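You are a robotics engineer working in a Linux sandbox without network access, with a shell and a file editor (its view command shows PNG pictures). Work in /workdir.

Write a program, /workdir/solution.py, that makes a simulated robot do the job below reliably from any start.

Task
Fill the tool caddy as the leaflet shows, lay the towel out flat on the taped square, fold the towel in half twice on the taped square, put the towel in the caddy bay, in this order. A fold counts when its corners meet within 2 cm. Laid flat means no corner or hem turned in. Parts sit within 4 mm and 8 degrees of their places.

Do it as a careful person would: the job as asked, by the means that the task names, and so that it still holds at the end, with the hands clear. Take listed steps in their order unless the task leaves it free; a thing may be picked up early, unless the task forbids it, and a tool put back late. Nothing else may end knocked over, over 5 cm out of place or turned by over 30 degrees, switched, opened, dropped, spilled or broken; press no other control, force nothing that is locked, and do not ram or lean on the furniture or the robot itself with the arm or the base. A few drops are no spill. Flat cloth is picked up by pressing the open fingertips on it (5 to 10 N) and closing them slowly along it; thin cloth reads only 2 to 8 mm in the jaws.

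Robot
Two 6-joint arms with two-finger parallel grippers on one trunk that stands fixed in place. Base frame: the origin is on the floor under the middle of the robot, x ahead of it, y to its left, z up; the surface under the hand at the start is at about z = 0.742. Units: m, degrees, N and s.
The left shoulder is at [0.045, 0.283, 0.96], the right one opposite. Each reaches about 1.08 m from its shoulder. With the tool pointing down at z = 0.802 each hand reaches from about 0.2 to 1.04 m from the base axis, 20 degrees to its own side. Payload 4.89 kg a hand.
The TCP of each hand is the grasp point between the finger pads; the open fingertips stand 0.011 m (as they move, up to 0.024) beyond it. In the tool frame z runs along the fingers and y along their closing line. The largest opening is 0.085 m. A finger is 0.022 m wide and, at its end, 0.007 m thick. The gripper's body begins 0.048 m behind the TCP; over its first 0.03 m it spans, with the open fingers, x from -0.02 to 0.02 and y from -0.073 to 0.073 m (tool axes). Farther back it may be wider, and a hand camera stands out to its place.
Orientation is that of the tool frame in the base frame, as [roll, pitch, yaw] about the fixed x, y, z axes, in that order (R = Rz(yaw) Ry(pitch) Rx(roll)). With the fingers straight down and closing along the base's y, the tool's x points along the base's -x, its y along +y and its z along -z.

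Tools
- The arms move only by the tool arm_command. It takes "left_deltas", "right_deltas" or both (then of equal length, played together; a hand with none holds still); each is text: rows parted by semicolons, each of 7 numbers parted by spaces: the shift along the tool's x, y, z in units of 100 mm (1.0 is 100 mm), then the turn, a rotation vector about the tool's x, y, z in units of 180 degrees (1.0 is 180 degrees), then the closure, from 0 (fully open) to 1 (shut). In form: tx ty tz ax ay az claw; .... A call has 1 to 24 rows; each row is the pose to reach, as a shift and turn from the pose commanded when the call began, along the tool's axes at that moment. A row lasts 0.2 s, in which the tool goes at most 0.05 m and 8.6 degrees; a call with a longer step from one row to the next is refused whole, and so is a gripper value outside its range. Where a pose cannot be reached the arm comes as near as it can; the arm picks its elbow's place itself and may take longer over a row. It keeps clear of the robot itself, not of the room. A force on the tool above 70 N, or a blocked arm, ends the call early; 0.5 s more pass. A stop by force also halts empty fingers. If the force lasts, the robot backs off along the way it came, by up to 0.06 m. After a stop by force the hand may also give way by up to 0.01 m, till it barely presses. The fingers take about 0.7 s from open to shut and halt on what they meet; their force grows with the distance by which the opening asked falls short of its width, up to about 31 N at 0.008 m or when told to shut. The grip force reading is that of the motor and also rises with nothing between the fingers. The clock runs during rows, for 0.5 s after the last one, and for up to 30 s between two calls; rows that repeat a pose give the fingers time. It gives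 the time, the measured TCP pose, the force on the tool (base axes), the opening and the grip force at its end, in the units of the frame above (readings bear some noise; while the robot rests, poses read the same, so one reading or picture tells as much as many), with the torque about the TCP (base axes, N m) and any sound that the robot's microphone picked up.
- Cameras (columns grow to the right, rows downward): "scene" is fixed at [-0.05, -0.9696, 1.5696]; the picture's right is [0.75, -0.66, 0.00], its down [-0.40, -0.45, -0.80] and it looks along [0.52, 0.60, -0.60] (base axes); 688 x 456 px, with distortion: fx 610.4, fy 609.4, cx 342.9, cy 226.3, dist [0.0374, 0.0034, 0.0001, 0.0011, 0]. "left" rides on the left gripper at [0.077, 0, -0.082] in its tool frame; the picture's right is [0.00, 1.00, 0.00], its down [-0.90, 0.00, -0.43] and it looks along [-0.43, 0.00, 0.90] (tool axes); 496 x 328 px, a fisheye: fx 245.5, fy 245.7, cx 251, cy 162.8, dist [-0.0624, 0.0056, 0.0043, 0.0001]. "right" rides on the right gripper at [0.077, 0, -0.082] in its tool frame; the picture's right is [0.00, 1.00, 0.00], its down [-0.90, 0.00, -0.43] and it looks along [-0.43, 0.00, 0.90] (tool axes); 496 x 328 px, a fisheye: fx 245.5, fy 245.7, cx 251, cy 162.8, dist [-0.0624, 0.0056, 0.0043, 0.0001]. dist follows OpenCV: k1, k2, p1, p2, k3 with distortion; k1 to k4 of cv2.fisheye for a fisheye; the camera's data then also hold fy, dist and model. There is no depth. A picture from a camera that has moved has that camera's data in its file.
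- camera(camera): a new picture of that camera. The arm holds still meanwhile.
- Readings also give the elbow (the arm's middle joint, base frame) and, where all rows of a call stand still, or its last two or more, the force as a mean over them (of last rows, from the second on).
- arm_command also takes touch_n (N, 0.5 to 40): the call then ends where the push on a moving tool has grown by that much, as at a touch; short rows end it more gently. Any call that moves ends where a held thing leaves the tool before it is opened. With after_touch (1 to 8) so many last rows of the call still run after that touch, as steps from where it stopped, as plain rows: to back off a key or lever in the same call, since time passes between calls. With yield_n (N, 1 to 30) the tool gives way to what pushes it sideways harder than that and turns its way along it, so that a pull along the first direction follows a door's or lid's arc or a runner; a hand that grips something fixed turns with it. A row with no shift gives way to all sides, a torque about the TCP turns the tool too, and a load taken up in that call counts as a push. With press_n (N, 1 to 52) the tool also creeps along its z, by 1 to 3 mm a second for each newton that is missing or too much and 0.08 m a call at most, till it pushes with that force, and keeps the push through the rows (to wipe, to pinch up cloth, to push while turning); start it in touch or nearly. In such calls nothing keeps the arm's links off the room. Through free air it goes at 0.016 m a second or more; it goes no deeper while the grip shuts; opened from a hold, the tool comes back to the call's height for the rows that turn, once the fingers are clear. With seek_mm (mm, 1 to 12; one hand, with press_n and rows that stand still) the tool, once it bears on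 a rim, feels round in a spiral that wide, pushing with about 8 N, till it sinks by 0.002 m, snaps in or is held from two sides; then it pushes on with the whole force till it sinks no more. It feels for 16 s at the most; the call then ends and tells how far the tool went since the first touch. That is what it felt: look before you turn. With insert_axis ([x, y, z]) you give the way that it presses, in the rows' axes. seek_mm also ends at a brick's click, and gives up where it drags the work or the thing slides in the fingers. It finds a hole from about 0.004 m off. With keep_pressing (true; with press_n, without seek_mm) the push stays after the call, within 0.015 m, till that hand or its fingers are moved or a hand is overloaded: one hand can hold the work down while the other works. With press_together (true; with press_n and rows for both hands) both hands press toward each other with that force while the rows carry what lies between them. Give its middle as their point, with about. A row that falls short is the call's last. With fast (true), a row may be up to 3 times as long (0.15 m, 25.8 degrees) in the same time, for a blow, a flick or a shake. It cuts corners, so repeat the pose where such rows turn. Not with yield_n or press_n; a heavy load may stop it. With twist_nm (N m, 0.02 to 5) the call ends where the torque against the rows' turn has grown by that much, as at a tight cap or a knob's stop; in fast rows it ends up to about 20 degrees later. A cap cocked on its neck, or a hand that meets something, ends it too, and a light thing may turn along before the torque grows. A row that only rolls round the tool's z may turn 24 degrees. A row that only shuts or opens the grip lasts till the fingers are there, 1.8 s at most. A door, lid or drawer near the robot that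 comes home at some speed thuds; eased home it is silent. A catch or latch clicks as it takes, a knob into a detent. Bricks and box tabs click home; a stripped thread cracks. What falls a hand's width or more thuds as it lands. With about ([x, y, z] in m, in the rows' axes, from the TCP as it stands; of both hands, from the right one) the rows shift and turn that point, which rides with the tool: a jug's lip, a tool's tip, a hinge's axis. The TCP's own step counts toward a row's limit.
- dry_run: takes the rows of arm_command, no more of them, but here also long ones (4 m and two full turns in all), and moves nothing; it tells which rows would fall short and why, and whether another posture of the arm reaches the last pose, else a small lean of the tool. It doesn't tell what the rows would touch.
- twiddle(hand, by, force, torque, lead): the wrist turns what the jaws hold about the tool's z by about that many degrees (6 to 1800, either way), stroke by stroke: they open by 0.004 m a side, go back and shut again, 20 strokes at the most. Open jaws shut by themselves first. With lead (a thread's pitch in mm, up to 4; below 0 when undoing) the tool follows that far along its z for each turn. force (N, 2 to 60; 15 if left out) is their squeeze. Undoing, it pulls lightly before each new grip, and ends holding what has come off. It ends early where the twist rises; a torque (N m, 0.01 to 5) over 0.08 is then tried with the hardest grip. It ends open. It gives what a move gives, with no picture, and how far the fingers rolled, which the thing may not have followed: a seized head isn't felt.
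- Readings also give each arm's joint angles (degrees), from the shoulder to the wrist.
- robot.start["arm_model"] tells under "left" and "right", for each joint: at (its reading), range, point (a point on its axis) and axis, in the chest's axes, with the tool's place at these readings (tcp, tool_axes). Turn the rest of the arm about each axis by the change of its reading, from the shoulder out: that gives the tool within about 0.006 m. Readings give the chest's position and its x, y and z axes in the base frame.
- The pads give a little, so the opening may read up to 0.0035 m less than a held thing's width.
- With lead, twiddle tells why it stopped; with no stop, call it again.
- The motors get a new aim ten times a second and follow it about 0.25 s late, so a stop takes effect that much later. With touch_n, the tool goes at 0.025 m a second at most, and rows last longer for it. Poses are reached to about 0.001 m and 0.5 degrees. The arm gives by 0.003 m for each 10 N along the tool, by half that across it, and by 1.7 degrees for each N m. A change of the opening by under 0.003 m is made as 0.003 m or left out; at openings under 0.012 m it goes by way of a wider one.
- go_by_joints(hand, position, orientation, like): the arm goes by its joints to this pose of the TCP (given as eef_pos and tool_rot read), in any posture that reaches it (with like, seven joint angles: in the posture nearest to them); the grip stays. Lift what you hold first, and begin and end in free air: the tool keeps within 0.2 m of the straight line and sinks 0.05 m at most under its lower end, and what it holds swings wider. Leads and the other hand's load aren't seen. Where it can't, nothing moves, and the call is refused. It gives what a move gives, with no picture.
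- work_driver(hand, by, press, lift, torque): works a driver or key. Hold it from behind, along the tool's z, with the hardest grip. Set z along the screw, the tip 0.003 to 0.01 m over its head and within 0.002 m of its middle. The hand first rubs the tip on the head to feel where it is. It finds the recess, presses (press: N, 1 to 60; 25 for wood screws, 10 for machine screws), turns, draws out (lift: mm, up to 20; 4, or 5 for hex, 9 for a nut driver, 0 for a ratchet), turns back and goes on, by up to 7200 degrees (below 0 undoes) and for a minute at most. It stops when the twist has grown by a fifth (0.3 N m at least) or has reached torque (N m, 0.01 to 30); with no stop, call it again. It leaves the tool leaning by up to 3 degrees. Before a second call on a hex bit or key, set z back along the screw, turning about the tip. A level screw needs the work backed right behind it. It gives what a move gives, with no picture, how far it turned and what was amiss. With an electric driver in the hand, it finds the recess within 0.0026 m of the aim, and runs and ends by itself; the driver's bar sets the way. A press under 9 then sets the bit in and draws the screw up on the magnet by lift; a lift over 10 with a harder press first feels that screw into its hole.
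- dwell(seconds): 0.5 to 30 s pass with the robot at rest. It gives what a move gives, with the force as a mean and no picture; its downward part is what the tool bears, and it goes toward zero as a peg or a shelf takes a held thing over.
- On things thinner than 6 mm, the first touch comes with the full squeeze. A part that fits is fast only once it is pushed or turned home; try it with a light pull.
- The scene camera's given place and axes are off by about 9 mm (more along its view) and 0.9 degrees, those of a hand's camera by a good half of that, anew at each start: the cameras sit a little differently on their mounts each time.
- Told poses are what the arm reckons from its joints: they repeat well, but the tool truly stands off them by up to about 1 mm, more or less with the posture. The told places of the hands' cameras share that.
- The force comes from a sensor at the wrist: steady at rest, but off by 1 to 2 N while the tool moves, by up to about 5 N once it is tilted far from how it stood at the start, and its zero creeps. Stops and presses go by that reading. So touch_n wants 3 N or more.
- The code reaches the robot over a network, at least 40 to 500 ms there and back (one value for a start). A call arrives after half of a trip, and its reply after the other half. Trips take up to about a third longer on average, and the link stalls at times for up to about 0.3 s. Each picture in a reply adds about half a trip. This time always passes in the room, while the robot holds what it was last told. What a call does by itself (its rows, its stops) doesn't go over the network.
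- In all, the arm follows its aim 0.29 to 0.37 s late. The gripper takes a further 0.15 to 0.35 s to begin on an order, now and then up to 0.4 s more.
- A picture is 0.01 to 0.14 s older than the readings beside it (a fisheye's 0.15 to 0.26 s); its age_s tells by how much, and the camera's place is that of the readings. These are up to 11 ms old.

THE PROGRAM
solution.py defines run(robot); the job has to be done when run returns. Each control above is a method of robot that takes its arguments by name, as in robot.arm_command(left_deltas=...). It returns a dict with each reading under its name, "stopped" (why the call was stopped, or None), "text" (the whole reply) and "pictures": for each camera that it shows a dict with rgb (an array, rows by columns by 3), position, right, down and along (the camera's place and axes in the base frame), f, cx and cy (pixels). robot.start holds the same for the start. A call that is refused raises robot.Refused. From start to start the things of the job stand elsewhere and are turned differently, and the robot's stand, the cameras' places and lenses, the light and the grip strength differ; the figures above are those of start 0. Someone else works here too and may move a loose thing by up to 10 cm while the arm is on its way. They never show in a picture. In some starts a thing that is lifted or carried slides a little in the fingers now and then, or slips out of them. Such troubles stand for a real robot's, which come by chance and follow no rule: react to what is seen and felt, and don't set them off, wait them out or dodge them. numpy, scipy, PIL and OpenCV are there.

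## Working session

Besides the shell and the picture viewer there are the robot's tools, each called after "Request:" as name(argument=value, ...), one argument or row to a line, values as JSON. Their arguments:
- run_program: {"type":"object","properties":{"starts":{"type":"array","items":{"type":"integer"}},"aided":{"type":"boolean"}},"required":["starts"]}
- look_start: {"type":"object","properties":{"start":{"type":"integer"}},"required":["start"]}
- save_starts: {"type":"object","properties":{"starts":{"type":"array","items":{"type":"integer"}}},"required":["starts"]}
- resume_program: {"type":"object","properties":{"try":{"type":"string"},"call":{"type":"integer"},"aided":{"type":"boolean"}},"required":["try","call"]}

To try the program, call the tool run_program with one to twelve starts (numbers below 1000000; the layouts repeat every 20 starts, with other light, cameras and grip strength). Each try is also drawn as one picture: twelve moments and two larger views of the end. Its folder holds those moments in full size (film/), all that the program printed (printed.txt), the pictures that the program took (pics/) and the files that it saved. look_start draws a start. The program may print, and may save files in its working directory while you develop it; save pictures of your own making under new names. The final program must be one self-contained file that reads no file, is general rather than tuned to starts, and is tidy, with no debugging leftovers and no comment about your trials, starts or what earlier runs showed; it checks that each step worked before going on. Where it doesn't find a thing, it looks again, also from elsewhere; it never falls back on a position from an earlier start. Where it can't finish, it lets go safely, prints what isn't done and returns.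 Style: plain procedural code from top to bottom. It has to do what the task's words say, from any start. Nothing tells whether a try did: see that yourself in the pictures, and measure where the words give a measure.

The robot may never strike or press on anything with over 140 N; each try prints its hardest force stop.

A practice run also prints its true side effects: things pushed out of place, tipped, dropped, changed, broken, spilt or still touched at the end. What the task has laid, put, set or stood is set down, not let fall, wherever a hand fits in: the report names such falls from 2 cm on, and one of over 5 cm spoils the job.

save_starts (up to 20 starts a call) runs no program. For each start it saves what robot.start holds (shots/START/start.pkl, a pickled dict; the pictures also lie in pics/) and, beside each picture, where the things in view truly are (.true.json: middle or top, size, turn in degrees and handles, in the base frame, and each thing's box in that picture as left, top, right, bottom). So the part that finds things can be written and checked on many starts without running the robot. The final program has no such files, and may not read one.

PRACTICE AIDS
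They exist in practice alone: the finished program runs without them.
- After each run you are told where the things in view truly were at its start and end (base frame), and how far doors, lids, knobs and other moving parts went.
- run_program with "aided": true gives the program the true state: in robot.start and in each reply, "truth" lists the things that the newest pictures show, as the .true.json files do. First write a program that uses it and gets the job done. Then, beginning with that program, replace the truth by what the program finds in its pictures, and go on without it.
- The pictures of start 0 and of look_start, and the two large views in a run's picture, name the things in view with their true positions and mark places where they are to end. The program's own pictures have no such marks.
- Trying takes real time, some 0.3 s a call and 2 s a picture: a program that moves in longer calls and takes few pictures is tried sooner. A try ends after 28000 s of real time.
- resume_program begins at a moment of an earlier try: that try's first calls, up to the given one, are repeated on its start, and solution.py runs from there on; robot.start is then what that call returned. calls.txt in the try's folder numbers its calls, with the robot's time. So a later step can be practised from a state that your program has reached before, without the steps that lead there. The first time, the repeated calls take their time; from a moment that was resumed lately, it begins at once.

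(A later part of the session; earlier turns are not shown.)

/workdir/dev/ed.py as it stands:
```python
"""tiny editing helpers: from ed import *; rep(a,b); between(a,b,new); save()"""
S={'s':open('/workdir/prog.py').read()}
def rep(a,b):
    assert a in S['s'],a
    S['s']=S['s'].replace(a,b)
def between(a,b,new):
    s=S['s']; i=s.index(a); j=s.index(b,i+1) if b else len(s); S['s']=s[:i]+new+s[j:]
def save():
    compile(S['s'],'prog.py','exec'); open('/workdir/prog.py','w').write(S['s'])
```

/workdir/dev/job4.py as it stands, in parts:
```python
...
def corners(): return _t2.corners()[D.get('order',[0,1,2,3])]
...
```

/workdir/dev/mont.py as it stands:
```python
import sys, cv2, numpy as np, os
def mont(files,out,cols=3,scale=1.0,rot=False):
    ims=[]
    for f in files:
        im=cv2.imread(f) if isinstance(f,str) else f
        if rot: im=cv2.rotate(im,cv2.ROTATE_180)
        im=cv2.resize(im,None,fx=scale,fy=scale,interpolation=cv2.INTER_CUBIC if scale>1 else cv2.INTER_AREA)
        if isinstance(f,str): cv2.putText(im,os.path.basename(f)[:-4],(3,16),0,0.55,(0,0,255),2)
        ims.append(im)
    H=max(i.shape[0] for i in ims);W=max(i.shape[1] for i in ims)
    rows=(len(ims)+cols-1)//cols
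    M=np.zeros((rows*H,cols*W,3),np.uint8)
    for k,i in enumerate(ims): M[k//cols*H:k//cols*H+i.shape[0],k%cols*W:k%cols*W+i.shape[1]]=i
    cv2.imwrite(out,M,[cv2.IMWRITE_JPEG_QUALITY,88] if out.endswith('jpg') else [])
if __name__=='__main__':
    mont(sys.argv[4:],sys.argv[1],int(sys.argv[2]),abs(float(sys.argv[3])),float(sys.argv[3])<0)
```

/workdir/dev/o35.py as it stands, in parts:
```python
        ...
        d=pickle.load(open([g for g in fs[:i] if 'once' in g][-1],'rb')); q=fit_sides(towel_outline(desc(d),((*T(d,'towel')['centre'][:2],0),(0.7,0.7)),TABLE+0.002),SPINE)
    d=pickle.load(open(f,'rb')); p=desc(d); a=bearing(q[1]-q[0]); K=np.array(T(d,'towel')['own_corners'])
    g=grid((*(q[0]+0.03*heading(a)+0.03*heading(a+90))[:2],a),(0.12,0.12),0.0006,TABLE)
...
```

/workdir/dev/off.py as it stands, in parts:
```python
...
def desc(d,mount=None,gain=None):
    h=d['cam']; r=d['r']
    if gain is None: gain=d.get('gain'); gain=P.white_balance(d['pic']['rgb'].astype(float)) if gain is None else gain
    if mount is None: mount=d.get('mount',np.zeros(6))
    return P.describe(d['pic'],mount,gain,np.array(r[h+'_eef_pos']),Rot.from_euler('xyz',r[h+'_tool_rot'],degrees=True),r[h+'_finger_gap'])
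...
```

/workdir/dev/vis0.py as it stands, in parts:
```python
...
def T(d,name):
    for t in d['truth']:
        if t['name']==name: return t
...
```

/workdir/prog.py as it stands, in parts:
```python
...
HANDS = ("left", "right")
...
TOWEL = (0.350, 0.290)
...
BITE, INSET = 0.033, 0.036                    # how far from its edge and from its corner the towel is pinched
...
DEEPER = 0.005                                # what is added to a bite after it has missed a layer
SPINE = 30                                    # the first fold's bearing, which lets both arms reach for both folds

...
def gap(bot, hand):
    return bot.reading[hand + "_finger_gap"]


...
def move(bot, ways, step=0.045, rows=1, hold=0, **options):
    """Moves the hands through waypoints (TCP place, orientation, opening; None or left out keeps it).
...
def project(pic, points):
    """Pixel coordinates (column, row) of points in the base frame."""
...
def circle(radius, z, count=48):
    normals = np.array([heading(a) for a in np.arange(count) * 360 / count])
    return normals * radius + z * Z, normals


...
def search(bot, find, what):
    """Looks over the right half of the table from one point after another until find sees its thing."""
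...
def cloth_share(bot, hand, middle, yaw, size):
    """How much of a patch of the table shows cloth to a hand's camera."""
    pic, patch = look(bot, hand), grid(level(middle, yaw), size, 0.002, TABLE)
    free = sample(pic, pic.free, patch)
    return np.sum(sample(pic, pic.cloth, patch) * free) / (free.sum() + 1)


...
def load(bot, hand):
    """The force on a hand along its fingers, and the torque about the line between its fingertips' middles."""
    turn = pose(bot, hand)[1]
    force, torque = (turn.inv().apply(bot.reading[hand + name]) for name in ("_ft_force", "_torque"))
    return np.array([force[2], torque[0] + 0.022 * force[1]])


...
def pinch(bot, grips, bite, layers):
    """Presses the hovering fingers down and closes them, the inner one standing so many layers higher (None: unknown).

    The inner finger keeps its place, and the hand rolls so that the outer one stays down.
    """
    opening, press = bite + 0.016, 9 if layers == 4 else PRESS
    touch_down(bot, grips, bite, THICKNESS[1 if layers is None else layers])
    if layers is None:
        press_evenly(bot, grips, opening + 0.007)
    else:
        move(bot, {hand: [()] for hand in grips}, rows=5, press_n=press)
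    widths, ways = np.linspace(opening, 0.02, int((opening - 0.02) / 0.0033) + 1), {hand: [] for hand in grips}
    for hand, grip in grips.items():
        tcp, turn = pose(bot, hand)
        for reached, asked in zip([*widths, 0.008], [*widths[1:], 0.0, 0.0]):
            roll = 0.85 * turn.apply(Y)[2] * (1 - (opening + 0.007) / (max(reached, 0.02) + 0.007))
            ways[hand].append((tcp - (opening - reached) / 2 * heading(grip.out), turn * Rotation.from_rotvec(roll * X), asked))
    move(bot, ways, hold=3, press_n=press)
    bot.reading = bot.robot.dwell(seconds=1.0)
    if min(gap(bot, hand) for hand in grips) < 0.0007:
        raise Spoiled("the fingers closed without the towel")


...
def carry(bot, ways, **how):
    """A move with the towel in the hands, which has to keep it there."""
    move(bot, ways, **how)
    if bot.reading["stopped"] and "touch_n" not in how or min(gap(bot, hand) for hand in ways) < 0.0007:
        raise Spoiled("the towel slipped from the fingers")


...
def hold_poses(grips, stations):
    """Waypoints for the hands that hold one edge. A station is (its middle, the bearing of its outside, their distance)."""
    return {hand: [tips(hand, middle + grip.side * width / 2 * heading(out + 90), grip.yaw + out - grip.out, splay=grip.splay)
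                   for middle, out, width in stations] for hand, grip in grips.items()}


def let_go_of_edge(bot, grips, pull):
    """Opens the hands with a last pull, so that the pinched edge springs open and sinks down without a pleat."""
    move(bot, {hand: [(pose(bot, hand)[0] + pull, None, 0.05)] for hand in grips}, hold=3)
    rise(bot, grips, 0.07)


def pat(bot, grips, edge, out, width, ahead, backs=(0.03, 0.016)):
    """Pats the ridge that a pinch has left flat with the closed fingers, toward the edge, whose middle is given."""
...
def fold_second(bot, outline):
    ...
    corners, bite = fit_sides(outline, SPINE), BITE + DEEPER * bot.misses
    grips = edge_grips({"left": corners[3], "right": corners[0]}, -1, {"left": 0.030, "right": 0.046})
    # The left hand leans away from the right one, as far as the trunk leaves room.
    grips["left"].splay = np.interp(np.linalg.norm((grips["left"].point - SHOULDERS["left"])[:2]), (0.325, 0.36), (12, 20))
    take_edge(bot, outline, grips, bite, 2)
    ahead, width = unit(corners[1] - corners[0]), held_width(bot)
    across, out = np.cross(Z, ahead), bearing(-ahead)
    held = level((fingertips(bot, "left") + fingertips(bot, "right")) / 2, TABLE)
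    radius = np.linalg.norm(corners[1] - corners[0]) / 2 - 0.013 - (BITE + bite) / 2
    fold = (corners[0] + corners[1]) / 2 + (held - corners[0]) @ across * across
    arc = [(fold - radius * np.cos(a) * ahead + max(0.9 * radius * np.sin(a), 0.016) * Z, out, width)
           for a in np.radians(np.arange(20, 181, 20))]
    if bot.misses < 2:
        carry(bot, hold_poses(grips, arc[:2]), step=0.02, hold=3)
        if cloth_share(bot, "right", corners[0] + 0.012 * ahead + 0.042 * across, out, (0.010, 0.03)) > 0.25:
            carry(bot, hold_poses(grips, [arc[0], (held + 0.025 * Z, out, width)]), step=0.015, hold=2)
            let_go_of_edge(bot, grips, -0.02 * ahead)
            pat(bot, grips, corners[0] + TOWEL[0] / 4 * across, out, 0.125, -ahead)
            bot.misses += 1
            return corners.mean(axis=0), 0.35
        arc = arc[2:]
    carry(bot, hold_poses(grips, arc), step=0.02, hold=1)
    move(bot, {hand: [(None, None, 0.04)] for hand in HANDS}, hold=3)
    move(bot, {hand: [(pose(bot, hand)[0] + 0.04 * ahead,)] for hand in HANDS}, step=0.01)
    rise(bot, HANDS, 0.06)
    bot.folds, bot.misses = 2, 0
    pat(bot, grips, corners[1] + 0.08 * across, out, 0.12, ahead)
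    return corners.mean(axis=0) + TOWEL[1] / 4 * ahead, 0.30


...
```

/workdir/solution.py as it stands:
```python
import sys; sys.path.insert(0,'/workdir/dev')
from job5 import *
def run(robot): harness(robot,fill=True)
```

View /workdir/v/a.png

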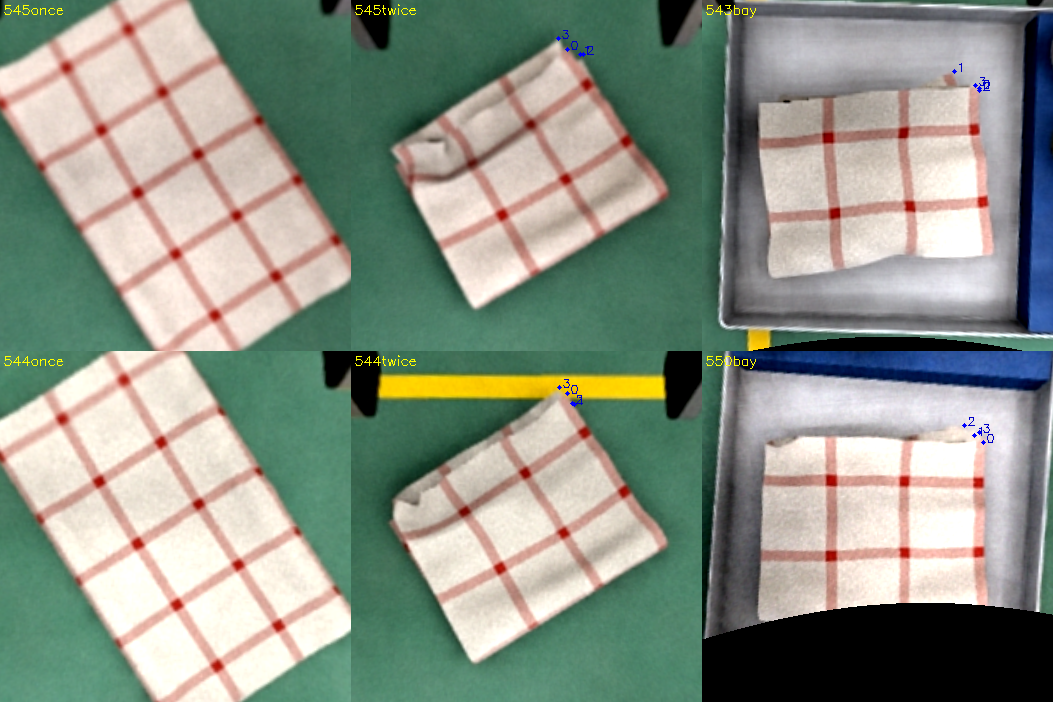

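```bash
cd /workdir; cat > dev/o38.py <<'EOF'
import glob,re,numpy as np,sys
rows=[]
for f in sorted(glob.glob('/workdir/runs/0[67][0-9]*/log.txt')):
    L=[l for l in open(f) if ' pic ' not in l]
    for i,l in enumerate(L):
        if ' pinch ' in l and i+1<len(L) and ' pinch ' in L[i+1] and '| r' in l and 'touch_down' in L[i-1]:
            R=re.search(r'R\[([^\]]*)\]',l)
            if not R or abs(float(R.group(1).split(',')[1]))<5: continue
            def g(s,h):
                s=s.split('|')[h]; p=eval(re.search(r'[lr] (\[[^\]]*\])',s).group(1)); F=eval(re.search(r'F(\[[^\]]*\])',s).group(1)); T=re.search(r'T(\[[^\]]*\])',s)
                return p,F,float(re.search(r'gap ([\d.]+)',s).group(1)),T and eval(T.group(1))
            a,b,c=(g(L[i+k],0) for k in (-1,0,1)); ar,br,cr=(g(L[i+k],1) for k in (-1,0,1))
            rows.append((int(c[2]*1e4),f.split('/')[-2].replace('start',''),'pitch %s'%R.group(1).split(',')[1],'z %.1f %.1f %.1f'%tuple(1000*(x[0][2]-0.742) for x in (a,b,c)),'F %.1f %.1f %.1f'%(a[1][2],b[1][2],c[1][2]),b[3],'| r g%d'%(cr[2]*1e4),'F %.1f %.1f %.1f'%(ar[1][2],br[1][2],cr[1][2])))
for r in sorted(rows): print(*r)
EOF
python3 dev/o38.py
```

```text
27 079_545 pitch 19.7 z 27.5 24.5 27.0 F 2.0 3.0 7.7 [-0.19, -0.04, 0.01] | r g53 F 0.5 6.8 7.7
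32 079_544 pitch 20.3 z 26.9 24.5 27.9 F -0.1 5.3 7.3 [0.11, 0.02, 0.0] | r g68 F 0.0 7.2 7.2
34 071_423 pitch 20.0 z 26.5 24.0 26.8 F 0.0 6.7 6.8 [0.0, 0.28, -0.02] | r g65 F -0.2 6.6 7.1
43 071_421 pitch 20.0 z 26.9 24.4 27.6 F -1.3 6.2 6.3 [-0.01, 0.26, -0.12] | r g60 F -0.1 7.0 7.6
43 071_460 pitch 19.9 z 27.2 24.5 27.9 F 0.9 6.2 7.8 [0.15, 0.14, -0.01] | r g32 F -0.1 6.9 7.6
44 065_409 pitch 20.1 z 27.5 24.2 27.5 F -0.6 5.8 6.7 [-0.13, 0.18, -0.09] | r g27 F 0.2 7.0 7.1
44 065_430 pitch 19.8 z 26.5 23.9 26.4 F -0.6 6.6 7.7 [0.07, 0.05, -0.06] | r g65 F 0.3 7.8 5.9
44 076_502 pitch 18.6 z 26.7 24.2 27.5 F 0.5 8.7 6.6 [0.15, 0.18, -0.07] | r g65 F 0.1 6.1 7.8
45 065_411 pitch 19.6 z 27.3 24.6 27.6 F 0.5 6.5 5.5 [-0.17, 0.09, -0.06] | r g47 F 0.6 7.9 5.5
46 079_550 pitch 20.1 z 27.3 24.5 27.4 F 0.6 5.7 5.9 [0.09, 0.17, -0.04] | r g49 F 0.9 8.0 5.2
47 065_432 pitch 20.1 z 26.6 24.7 26.8 F 0.7 5.7 6.5 [0.07, 0.15, 0.0] | r g31 F 0.1 7.0 6.2
47 065_502 pitch 17.8 z 27.4 23.9 27.9 F 0.5 7.7 3.8 [0.2, -0.03, 0.06] | r g44 F 0.4 6.1 6.8
47 071_430 pitch 19.8 z 27.4 23.9 26.5 F 0.2 5.9 8.1 [0.0, 0.16, -0.1] | r g68 F 0.1 7.2 7.6
47 079_540 pitch 20.1 z 26.3 23.2 27.3 F 0.2 7.5 4.9 [0.08, 0.08, 0.04] | r g92 F 0.5 5.9 6.9
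47 079_542 pitch 18.6 z 27.0 23.8 26.5 F 0.4 7.7 5.2 [-0.03, 0.38, -0.09] | r g72 F 0.4 7.6 7.2
47 079_551 pitch 19.8 z 26.8 24.3 27.7 F 0.7 7.3 6.8 [-0.03, 0.13, -0.02] | r g67 F 1.2 8.1 7.1
49 071_405 pitch 19.7 z 27.1 24.8 27.4 F 0.8 7.5 6.5 [0.18, 0.17, 0.02] | r g30 F 0.1 7.0 7.4
51 079_549 pitch 19.7 z 27.1 24.0 26.8 F 0.5 7.1 6.9 [0.18, 0.35, -0.05] | r g61 F 0.3 7.9 5.8
52 071_419 pitch 20.2 z 26.9 24.0 27.4 F 0.9 6.2 8.5 [0.09, 0.09, -0.04] | r g61 F 0.9 7.7 8.1
52 071_546 pitch 20.2 z 27.0 24.4 27.4 F 1.1 6.0 6.7 [-0.04, 0.1, 0.02] | r g65 F 0.9 7.4 7.0
53 071_432 pitch 19.8 z 26.8 24.4 27.1 F 1.6 7.8 6.8 [-0.01, 0.26, -0.07] | r g31 F -0.1 7.1 7.2
53 071_432 pitch 20.1 z 26.1 23.4 26.9 F 1.2 7.1 8.5 [0.13, 0.07, 0.0] | r g41 F 0.2 7.2 4.8
53 071_527 pitch 19.9 z 27.3 24.7 27.7 F 2.8 4.4 6.7 [-0.04, 0.03, 0.03] | r g73 F 1.0 6.2 7.4
56 065_424 pitch 20.1 z 27.1 24.1 27.5 F 0.8 5.8 7.9 [-0.06, 0.15, -0.11] | r g64 F -0.2 6.6 7.4
56 065_522 pitch 19.4 z 27.1 24.3 27.4 F 0.3 7.7 4.0 [-0.1, 0.2, -0.03] | r g36 F 0.6 7.9 7.6
59 071_522 pitch 19.8 z 26.6 24.2 27.0 F 0.8 7.1 11.3 [-0.05, 0.26, -0.08] | r g31 F 0.4 7.1 5.5
60 071_409 pitch 20.1 z 27.5 24.4 27.5 F 0.7 5.4 7.6 [-0.1, 0.12, -0.02] | r g60 F 0.5 7.5 6.6
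60 079_546 pitch 19.8 z 26.1 23.6 26.9 F 0.9 6.4 4.9 [-0.04, 0.18, -0.09] | r g109 F 1.1 8.3 8.1
64 065_503 pitch 20.3 z 27.0 24.6 27.4 F 0.6 7.7 10.0 [0.04, 0.28, -0.07] | r g72 F 0.1 6.2 5.8
76 065_418 pitch 19.9 z 26.9 24.6 27.7 F -0.3 5.5 10.8 [-0.04, -0.07, 0.05] | r g65 F 0.0 7.6 6.0
76 065_421 pitch 19.9 z 27.2 24.3 27.5 F 0.1 7.4 8.4 [0.11, 0.37, -0.08] | r g60 F 0.9 6.1 7.5
77 079_540 pitch 20.1 z 27.0 24.2 27.4 F -0.2 7.0 6.8 [0.03, 0.04, 0.05] | r g23 F 0.3 7.3 5.2
80 065_405 pitch 20.1 z 26.9 24.6 27.9 F 0.8 6.7 7.8 [0.22, 0.13, -0.02] | r g65 F 0.4 7.5 6.9
84 079_547 pitch 19.9 z 27.0 24.2 27.3 F 0.4 6.0 8.3 [0.11, 0.17, -0.11] | r g44 F 0.2 7.2 5.9
88 079_546 pitch 20.0 z 27.1 24.6 27.3 F 1.0 6.5 12.0 [-0.11, 0.15, -0.01] | r g31 F 1.0 7.3 5.5
97 079_548 pitch 19.7 z 27.5 24.4 27.5 F 0.0 6.4 7.9 [-0.09, 0.1, -0.06] | r g53 F -0.3 6.7 5.9
103 079_541 pitch 20.1 z 27.1 24.4 27.0 F 0.8 6.9 5.3 [-0.05, 0.32, -0.09] | r g71 F 0.3 6.9 7.8
105 079_543 pitch 20.0 z 27.2 24.0 27.2 F -0.3 7.2 5.8 [-0.08, 0.15, -0.05] | r g65 F 0.8 6.4 6.8
109 065_414 pitch 19.7 z 27.3 24.6 27.8 F -0.1 6.7 9.7 [0.01, 0.27, -0.1] | r g59 F -0.1 7.3 5.7
109 071_502 pitch 18.4 z 27.2 24.3 27.2 F 0.2 5.2 5.4 [0.16, 0.04, -0.07] | r g39 F 0.1 6.2 7.3
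544 070_409 pitch 20.1 z 26.5 23.1 23.1 F -0.6 6.4 6.4 [-0.07, 0.25, -0.09] | r g547 F 0.1 7.8 7.8
```

```bash
cd /workdir/dev; cat > o39.py <<'EOF'
import sys,glob,pickle,cv2,numpy as np
from off import *
from prog import *
ims=[]
for a in sys.argv[2:]:
    f=sorted(glob.glob('/workdir/runs/%s/p*lifted.pkl'%a))[-1]; d=pickle.load(open(f,'rb')); K=np.array(T(d,'towel')['own_corners']); p=desc(d)
    im=d['pic']['rgb'][...,::-1].copy(); uv=project(p,K)
    im=cv2.resize(im[90:290,130:370],None,fx=1.4,fy=1.4,interpolation=cv2.INTER_CUBIC)
    uv=np.asarray(uv); uv=uv if uv.shape[0]==4 else uv.T
    for i,(u,v) in enumerate(uv[:,:2]):
        xy=(int((u-130)*1.4),int((v-90)*1.4)); cv2.circle(im,xy,2,(255,0,0),-1); cv2.putText(im,str(i),(xy[0]+3,xy[1]),0,0.4,(200,0,0),1)
    cv2.putText(im,a[-3:],(3,14),0,0.5,(0,255,255),1); ims.append(im)
mont(ims,'/workdir/v/a.png',int(sys.argv[1]),1)
EOF
grep -n "^def " ../prog.py | sed -n 1,40p | cut -d: -f2 | tr '\n' ' '; python3 o39.py 4 079_start{543,544,542,547,549,550,548,551,546,541,540,545}
```

```text
def unit(v) def heading(yaw) def bearing(v) def nearest(angle, to, period=360) def level(p, z) def placed(place, points) def relative(place, points) def down(yaw, pitch=0.0) def finger_length(gap) def arm_stretch(hand, p, turn) def leaned(hand, p, turn, limit=0.80) def pose(bot, hand) def gap(bot, hand) def leg(hand, start, goal, count) def row_count(path, step) def plan_rows(bot, ways, step, rows) def move(bot, ways, step=0.045, rows=1, hold=0, **options) def travel(bot, ways, **how) def hop(bot, hand, p, turn, opening=None, height=0.90) def project(pic, points) def sample(pic, image, points) def remounted(pic, error) def white_balance(rgb) def ramp(v, low, high) def describe(raw, error, gain, tcp, turn, opening) def look(bot, hand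) def look_from(bot, hand, eye, yaw, pitch=0.0, opening=None) def grid(place, size, cell, z) def within(points, middle, size) def match(pic, pattern, around, span, yaws, z, cell) def circle(radius, z, count=48) def rectangle(size, z, spacing=0.004, corner=0.01) def fit_outline(pic, image, outline, place, reaches) def fit_mount(sightings, place) def caddy_pattern(points) def tray_pattern(points) def find_caddy(pic, known=None) def shows_caddy(pic, caddy) def find_hole(pic, caddy, part) def sight_holes(pic, caddy) 
```

View /workdir/v/a.png

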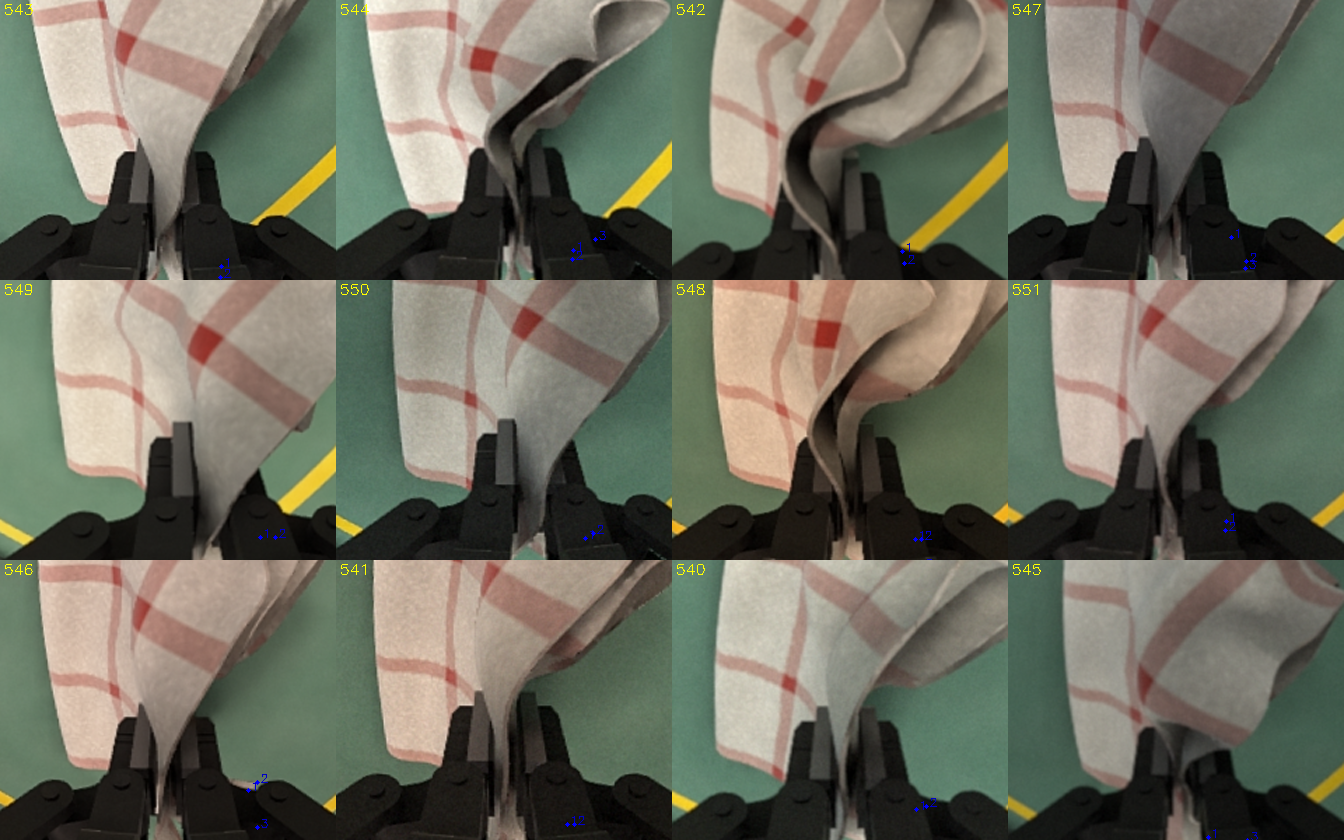

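```bash
cd /workdir; grep -h "PRINT" runs/0[5-9]*/res.txt | sort | uniq -c | sort -rn | head; grep -l "left the tool" runs/*/log.txt | tr '\n' ' ' | sed 's/runs\///g; s/\/log.txt//g'; echo; sed -n '/^# -* filling/,/^# -* seeing the towel/p' prog.py | wc -l; grep -n "^# ---" prog.py
```

```text
     59 PRINT The caddy is filled, and the towel lies in its bay, folded twice.
      3 PRINT Looking at the towel again: the towel is not where it was seen.
      2 PRINT Looking at the towel again: the towel slipped from the fingers.
      1 PRINT Stopped because the towel would not come right. Not done: laying the towel flat; the first fold; the second fold; putting the towel in the bay.
004_start7 006_start5 008_start1 008_start221 008_start61 010_start121 010_start181 010_start61 011_start101 011_start221 011_start81 013_start61 014_start101 014_start121 014_start161 014_start181 014_start21 014_start221 014_start41 014_start81 016_start30 017_start42 017_start44 017_start45 017_start50 017_start51 023_start61 024_start68 024_start85 026_start117 026_start118 027_start134 031_start147 031_start154 031_start158 031_start159 045_start337 049_start402 059_start482 075_start502 079_start550 
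0
66:# ---------------------------------------------------------------- geometry
129:# ---------------------------------------------------------------- moving
218:# ---------------------------------------------------------------- seeing
395:# ---------------------------------------------------------------- the caddy and the tray
676:# ---------------------------------------------------------------- the taped square
718:# ---------------------------------------------------------------- seeing the towel
956:# ---------------------------------------------------------------- handling cloth
1133:# ---------------------------------------------------------------- the towel's steps
```

```bash
cd /workdir; awk 'NR>=470 && NR<=717' prog.py
```

```text
    """Whether the picture shows the part upright in its hole."""
    foot = placed(caddy, [0, part.hole, part.floor])
    if part.colour is None:
        seen = find_bowl(pic, part, foot, 0.015, part.floor)
        return seen is not None and np.linalg.norm(seen - foot) < 0.007
    shafts = grid(level(foot, 0), (0.014, 0.014), 0.001, foot[2]).reshape(-1, 1, 3) + np.outer(np.arange(0.028, 0.056, 0.002), Z)
    return sample(pic, getattr(pic, part.colour), shafts).mean(axis=1).max() > 0.5


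def search(bot, find, what):
    """Looks over the right half of the table from one point after another until find sees its thing."""
    for x, y, yaw in ((0.58, -0.24, 0), (0.56, -0.40, 0), (0.62, -0.12, 0), (0.45, -0.3, 0), (0.55, -0.45, 60)):
        place = find(look_from(bot, "right", np.array([x, y, 1.2]), yaw, -12))
        if place is not None:
            return place
    raise Unfinished("the %s was not found" % what)


def placing_yaw(caddy):
    """The hand's yaw over the block: jaws across the row, camera on the side of the holes still empty."""
    return nearest(caddy[2] + 90, 45)


def calibrate_right(bot):
    """Finds the caddy and, from its holes seen from all sides, how the right camera sits."""
    for _ in range(3):
        bot.caddy = search(bot, find_caddy, "caddy")
        sightings = []
        for shift, z, turn in ((0.05, 0.98, -90), (0, 0.895, -135), (0, 0.895, -85), (0, 0.895, -35),
                               (0, 0.895, 15), (-0.04, 0.96, 0)):
            hop(bot, "right", placed(bot.caddy, [0, shift, z]), down(placing_yaw(bot.caddy) + turn), OPEN, 0.89)
            pic = look(bot, "right")
            caddy = find_caddy(pic, bot.caddy)
            if caddy is None:
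                break
            sightings.append(sight_holes(pic, caddy))
        sightings = [s for s in sightings if len(s[1]) >= 6]
        if len(sightings) >= 5:
            mount, caddy, misfit = fit_mount(sightings, bot.caddy)
            if misfit < 0.5:
                bot.mount["right"], bot.caddy = mount, caddy
                return
    raise Unfinished("the caddy's holes could not be measured")


def locate_part(bot, part):
    """Looks at a part from close above. Gives its foot and the yaw to grip it with."""
    foot = placed(bot.tray, [part.stand, 0, TRAY_FLOOR])
    for _ in range(6):
        yaw = bot.tray[2] + part.turn
        pic = look_from(bot, "right", level(foot, 0.975) - 0.02 * heading(yaw), yaw, 0, OPEN)
        if part.colour is None:
            seen = find_bowl(pic, part, foot, 0.12, foot[2])
            if seen is None:
                seen = search(bot, lambda view: find_bowl(view, part, foot, 0.25, TRAY_FLOOR), part.name)
            raised = (within(relative(bot.tray, seen), (0, 0), TRAY_SIZE)
                      or within(relative(bot.caddy, seen), (BAY_MIDDLE, 0), BAY_SIZE))
            seen[2] = TRAY_FLOOR if raised else TABLE
        else:
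            tray = find_tray(pic, bot.tray)
            bot.tray = search(bot, find_tray, "tray") if tray is None else tray
            seen = placed(bot.tray, [part.stand, 0, TRAY_FLOOR])
        if np.linalg.norm(seen - foot) < 0.012 and abs(seen - foot)[2] < 0.001 and pose(bot, "right")[0][2] < 0.95:
            return seen, bot.tray[2] + part.turn
        foot = seen
    raise Unfinished("the %s was not found" % part.name)


def holds(bot, part):
    return bot.opening["right"] == 0 and abs(gap(bot, "right") - part.width) < 0.004


def carry_part(bot, part, way, **how):
    """Moves the right hand with a part in it. False if the part has slipped out."""
    arrived = move(bot, {"right": way}, **how)
    if not arrived and holds(bot, part) and "left the tool" not in str(bot.reading["stopped"]):
        raise Unfinished("the hand with the %s was stopped on its way" % part.name)
    return arrived and holds(bot, part)


def let_go_of_part(bot, part):
    move(bot, {"right": [(None, None, part.width + 0.016)]})
    travel(bot, {"right": [(level(pose(bot, "right")[0], max(0.90, pose(bot, "right")[0][2])),)]}, step=0.03)


def pick_part(bot, part):
    """Lifts a part clear of the others. Gives where its foot is in the tool frame, or None if it isn't held."""
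    foot, yaw = locate_part(bot, part)
    grip = foot + part.grip * Z
    hop(bot, "right", foot + (part.height + 0.03) * Z, down(yaw), min(OPEN, part.width + 0.03), 0.893)
    if move(bot, {"right": [(grip, down(yaw))]}, touch_n=6):
        move(bot, {"right": [(grip, down(yaw), part.width + 0.008)]})
        move(bot, {"right": [(None, None, 0.0)]})
    tcp, turn = pose(bot, "right")
    if (holds(bot, part) and carry_part(bot, part, [(tcp + 0.03 * Z,)], step=0.01)
            and carry_part(bot, part, [(level(tcp, CARRY_HEIGHT + part.grip),)], step=0.03)):
        return turn.inv().apply(foot - tcp) * [1, 0, 1]
    let_go_of_part(bot, part)
    return None


def locate_hole(bot, part):
    """Looks at the part's hole from close above, past the part in the jaws. None if that has slipped out."""
    for back in (0.015, 0.0, 0.03, 0.015):
        turn = down(placing_yaw(bot.caddy))
        tcp = placed(bot.caddy, [0, part.hole, CARRY_HEIGHT + part.grip]) - turn.apply((CAMERA[0] - back) * X)
        if not carry_part(bot, part, [(tcp, turn)]):
            return None
        pic = look(bot, "right")
        hole = find_hole(pic, bot.caddy, part) if shows_caddy(pic, bot.caddy) else None
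        if hole is not None:
            bot.caddy[:2] += (hole - placed(bot.caddy, part.hole * Y))[:2]
            return hole
        bot.caddy = search(bot, find_caddy, "caddy")
    raise Unfinished("the hole for the %s was not found" % part.name)


def insert_part(bot, part, foot):
    """Lowers the held part to the bottom of its hole, feeling for the hole if it meets the rim."""
    def depth():
        return BLOCK_TOP - pose(bot, "right")[0][2] + foot[2]

    for _ in range(4):
        hole = locate_hole(bot, part)
        turn = down(placing_yaw(bot.caddy))
        at_rim = None if hole is None else hole - turn.apply(foot)
        if hole is None or not carry_part(bot, part, [(level(at_rim, CARRY_HEIGHT + part.grip), turn),
                                                      (at_rim + 0.022 * Z,)], step=0.03):
            return False
        if move(bot, {"right": [(at_rim + 0.003 * Z, turn)]}, touch_n=4):
            move(bot, {"right": [(at_rim + (part.floor - BLOCK_TOP - 0.005) * Z, turn)]}, step=0.002, touch_n=4)
        if depth() < BLOCK_TOP - part.floor - 0.002:
            move(bot, {"right": [()]}, rows=10, press_n=5)
        if depth() < 0.005:
            move(bot, {"right": [()]}, rows=3, press_n=8, seek_mm=4)
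        if depth() > 0.005:
            return True
        if not carry_part(bot, part, [(level(pose(bot, "right")[0], CARRY_HEIGHT + part.grip),)], step=0.02):
            return False
    raise Unfinished("the %s would not go into its hole" % part.name)


def square_blade(bot, part):
    """Pinches the seated spatula's flat blade, which turns it along the row."""
    tcp, turn = pose(bot, "right")
    move(bot, {"right": [(None, None, 0.022)]})
    travel(bot, {"right": [(tcp + (part.height - part.grip + 0.006) * Z, turn)]}, step=0.02)
    move(bot, {"right": [(None, None, 0.0)]}, rows=8, hold=3)


def check_seat(bot, part):
    for back in (0.06, 0.04, 0.08):
        yaw = placing_yaw(bot.caddy)
        pic = look_from(bot, "right", placed(bot.caddy, [0, part.hole, 0.98]) - back * heading(yaw), yaw, 0, OPEN)
        if is_seated(pic, bot.caddy, part):
            return True
        bot.caddy = search(bot, find_caddy, "caddy")
    return False


def seat_part(bot, part):
    for _ in range(5):
        foot = pick_part(bot, part)
        if foot is None:
            continue
        inserted = insert_part(bot, part, foot)
        if inserted and part.name == "spatula":
            square_blade(bot, part)
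        let_go_of_part(bot, part)
        if inserted and check_seat(bot, part):
            return
    raise Unfinished("the %s could not be put in its place" % part.name)


def return_part(bot, part):
    """Stands the part in the jaws back in its place on the tray."""
    above = placed(bot.tray, [part.stand, 0, CARRY_HEIGHT + part.grip])
    move(bot, {"right": [(level(pose(bot, "right")[0], above[2]),), (above, down(bot.tray[2] + part.turn))]})
    move(bot, {"right": [(level(above, TRAY_FLOOR + part.grip - 0.003),)]}, touch_n=4)
    let_go_of_part(bot, part)


def fill_caddy(bot):
    hop(bot, "left", np.array([0.45, 0.45, 1.05]), down(0))
    calibrate_right(bot)
    bot.tray = search(bot, find_tray, "tray")
    for part in PARTS:
        try:
            seat_part(bot, part)
        finally:
            if holds(bot, part):
                return_part(bot, part)
    hop(bot, "right", np.array([0.40, -0.40, 1.05]), down(45))


def follow_caddy(bot):
    """Makes sure where the caddy stands. Returns the left camera's picture from above its bay."""
    for height in (0.30, 0.42, 0.36, 0.30):
        pic = look_from(bot, "left", placed(bot.caddy, [BAY_MIDDLE, 0, TABLE + height]), 0, -12, OPEN)
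        if shows_caddy(pic, bot.caddy):
            return pic
        caddy = find_caddy(pic)
        bot.caddy = bot.caddy if caddy is None else caddy
    raise Unfinished("the caddy was not found")


# ---------------------------------------------------------------- the taped square

def square_pattern(points):
    return [("yellow", within(points, (0, 0), (SQUARE,) * 2) & ~within(points, (0, 0), (SQUARE - 2 * TAPE,) * 2), 1.0)]


def find_square(pic):
    place, score = match(pic, square_pattern, (0.6, 0.2), 0.25, range(-45, 45, 3), TABLE, 0.006)
    return place if score > 0.4 else None


def sight_tape(pic, square):
    """The edges of the tape that a picture shows, as a sighting for fit_mount."""
    outer, inner = rectangle((SQUARE,) * 2, TABLE, 0.01, 0.025), rectangle((SQUARE - 2 * TAPE,) * 2, TABLE, 0.01)
    points, normals = np.r_[outer[0], inner[0]], np.r_[-outer[1], inner[1]]
    seen = placed(square, points)
    across = placed((0, 0, square[2]), normals)
    steps = np.linspace(-0.02, 0.02, 81)
    lines = seen[:, None] + steps[:, None] * across[:, None]
    rise = gaussian_filter1d(sample(pic, pic.rgb[..., 0] - pic.rgb[..., 2], lines), 2.5, axis=1, order=1, mode="nearest")
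    seen += steps[rise.argmax(axis=1), None] * across
    clear = (sample(pic, pic.yellow * pic.free, seen + 0.006 * across) > 0.5) & (sample(pic, pic.green * pic.free, seen - 0.007 * across) > 0.5)
    return pic, seen[clear], points[clear], normals[clear]


def calibrate_left(bot):
    """Finds the taped square and, from its edges seen from several sides, how the left camera sits."""
    for x, y in ((0.56, 0.22), (0.62, 0.12), (0.48, 0.32)):
        square = find_square(look_from(bot, "left", np.array([x, y, 1.22]), 0, -12, OPEN))
        if square is None:
            continue
        sightings = [sight_tape(look_from(bot, "left", placed(square, eye), yaw, pitch), square) for eye, yaw, pitch in (
            ((-0.02, 0.02, 1.2), 0, -12), ((-0.05, 0.08, 1.12), -70, -5), ((-0.05, -0.03, 1.12), 55, -8),
            ((-0.13, 0.02, 1.06), 0, 8))]
        if min(len(sighting[1]) for sighting in sightings) > 60:
            mount, square, misfit = fit_mount(sightings, square)
            if misfit < 0.6:
                bot.mount["left"], bot.square = mount, square
                return
    raise Unfinished("the taped square was not found")
```

```bash
cd /workdir; grep -B5 -A9 "left the tool" runs/079_start550/log.txt | grep -v " pic " | cut -c1-330; grep -l "not where it was seen" runs/0[5-9]*/res.txt; for s in 540 541 542 543 544 545 546 547 548 549 550 551; do echo -n "$s:$(grep -c ' search' runs/079_start$s/log.txt)/$(grep -c 'seek_mm' runs/079_start$s/log.txt)/$(grep -c 'pick_part' runs/079_start$s/log.txt) "; done
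```

```text
 37   58.2  129 pick_part-sieve    r [0.6004,-0.4754,0.8041] F[0.5,0.0,0.4] gap 0.0806 g0  
 38   59.9  131 pick_part-sieve    r [0.6004,-0.4754,0.783] F[0.2,0.2,0.7] gap 0.0806 g0 {'touch_n': 6} 
 39   61.6  134 pick_part-sieve    r [0.6004,-0.4754,0.783] F[-0.1,0.2,0.8] gap 0.0585 g0  
 40   63.9  141 pick_part-sieve    r [0.6004,-0.4755,0.7831] F[-0.1,0.0,0.9] gap 0.0502 g29  
 41   65.4  145 pick_part-sieve    r [0.6001,-0.4751,0.8124] F[-0.3,0.4,-0.1] gap 0.0391 g0  ['stopped in row 4 (right hand): the held thing left the tool; the commanded pose is now the measured one']
 42   67.5  148 let_go_of_part-sieve r [0.6001,-0.4751,0.8127] F[-0.1,0.2,-0.2] gap 0.0665 g0  
 43   68.9  151 let_go_of_part-sieve r [0.6001,-0.4753,0.8989] F[0.3,0.1,-0.2] gap 0.0665 g0  
 44   70.4  153 locate_part-sieve  r [0.6564,-0.4736,0.8935] F[-0.3,0.0,0.4] gap 0.0851 g0  
 46   72.3  157 pick_part-sieve    r [0.5996,-0.4751,0.8049] F[0.0,-0.4,-0.2] gap 0.0806 g0  
 47   74.1  159 pick_part-sieve    r [0.5995,-0.475,0.7821] F[-0.1,0.1,0.5] gap 0.0806 g0 {'touch_n': 6} 
 48   75.9  163 pick_part-sieve    r [0.5999,-0.4745,0.7833] F[0.1,-0.4,0.4] gap 0.0585 g0  
 49   78.0  167 pick_part-sieve    r [0.6002,-0.4748,0.7834] F[0.2,-0.8,0.3] gap 0.0502 g29  
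 50   79.7  171 pick_part-sieve    r [0.6007,-0.475,0.8131] F[0.1,-0.1,-0.5] gap 0.0502 g30  
runs/059_start482/res.txt
540:4/0/30 541:4/0/30 542:4/2/30 543:4/0/30 544:4/0/30 545:4/1/30 546:4/0/30 547:4/0/30 548:4/2/30 549:4/1/30 550:4/1/35 551:4/0/30 
```

```bash
cd /workdir/dev; cat > e1.py <<'EOF'
from ed import *
between("    radius = np.linalg.norm(corners[1] - corners[0]) / 2","    move(bot, {hand: [(None, None, 0.04)] for hand in HANDS}, hold=3)",'''    # The thicker the pinch, the more of the towel's length has gone into its creases.
    radius = np.linalg.norm(corners[1] - corners[0]) / 2 - BITE - 0.019 + gap(bot, "right")
    fold = (corners[0] + corners[1]) / 2 + ((held - corners[0]) @ across + 0.003) * across
    arc = [(fold - radius * np.cos(a) * ahead + max(0.9 * radius * np.sin(a), 0.016) * Z, out, width)
           for a in np.radians(np.arange(20, 181, 20))]
    carry(bot, hold_poses(grips, arc[:2]), step=0.02, hold=3)
    left_behind = cloth_share(bot, "right", corners[0] + 0.012 * ahead + 0.042 * across, out, (0.010, 0.03))
    if bot.misses < 2 and (left_behind > 0.25 or gap(bot, "left") < ONE_LAYER):
        carry(bot, hold_poses(grips, [arc[0], (held + 0.025 * Z, out, width)]), step=0.015, hold=2)
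        let_go_of_edge(bot, grips, -0.02 * ahead)
        pat(bot, grips, corners[0] + TOWEL[0] / 4 * across, out, 0.125, -ahead)
        bot.misses += 1
        return corners.mean(axis=0), 0.35
    carry(bot, hold_poses(grips, arc[2:]), step=0.02, hold=1)
''')
rep("SPINE = 30  ","ONE_LAYER = 0.0033                            # the most that the jaws read with a single layer pinched up\nSPINE = 30  ")
rep('''    if min(gap(bot, hand) for hand in grips) < 0.0007:''','''    if min(gap(bot, hand) for hand in grips) < EMPTY:''')
rep('''or min(gap(bot, hand) for hand in ways) < 0.0007:''','''or min(gap(bot, hand) for hand in ways) < EMPTY:''')
rep("ONE_LAYER = 0.0033                            # the most that the jaws read with a single layer pinched up","EMPTY, ONE_LAYER = 0.0007, 0.0033             # the most that shut jaws read with no cloth, and with one layer pinched up")
save()
EOF
python3 e1.py; cd ..; awk '{ if (length($0)>125) print NR": "length($0) }' prog.py | tr '\n' ' '; sed -n 32,42p prog.py; grep -n " 0.0044\|g\[3[0-9]," runs/07[19]*/res.txt | grep TWICE | cut -c1-150; cp prog.py solution.py
```

```text
476: 129 698: 144 724: 131 731: 135 736: 135 790: 127 808: 129 917: 135 970: 129 1030: 126 1062: 128 1102: 126 SQUARE, TAPE = 0.458, 0.019                   # the taped square's outer side, and the tape's width

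TOWEL = (0.350, 0.290)
CELL = 0.0015                                 # of the maps of the table on which the towel is traced
THICKNESS = {0: 0.0, 1: 0.0013, 2: 0.002, 4: 0.0034}  # of so many layers under a fingertip
PRESS = 7                                     # of the fingertips on cloth, in N
BITE, INSET = 0.033, 0.036                    # how far from its edge and from its corner the towel is pinched
STACK_BITE = 0.060                            # deep enough for the lowest of four layers, too short for it to pleat
DEEPER = 0.005                                # what is added to a bite after it has missed a layer
EMPTY, ONE_LAYER = 0.0007, 0.0033             # the most that shut jaws read with no cloth, and with one layer pinched up
SPINE = 30                                    # the first fold's bearing, which lets both arms reach for both folds
runs/071_start423/res.txt:3:  TWICE [5,9,2] [11,4,11] [4,0,14] S12/15 ->stow g[34,65] share0.00 z[57]
runs/079_start544/res.txt:4:  TWICE [2,1,3] [18,3,8] [11,0,11] S18/19 ->stow g[32,68] share0.00 z[56]
```

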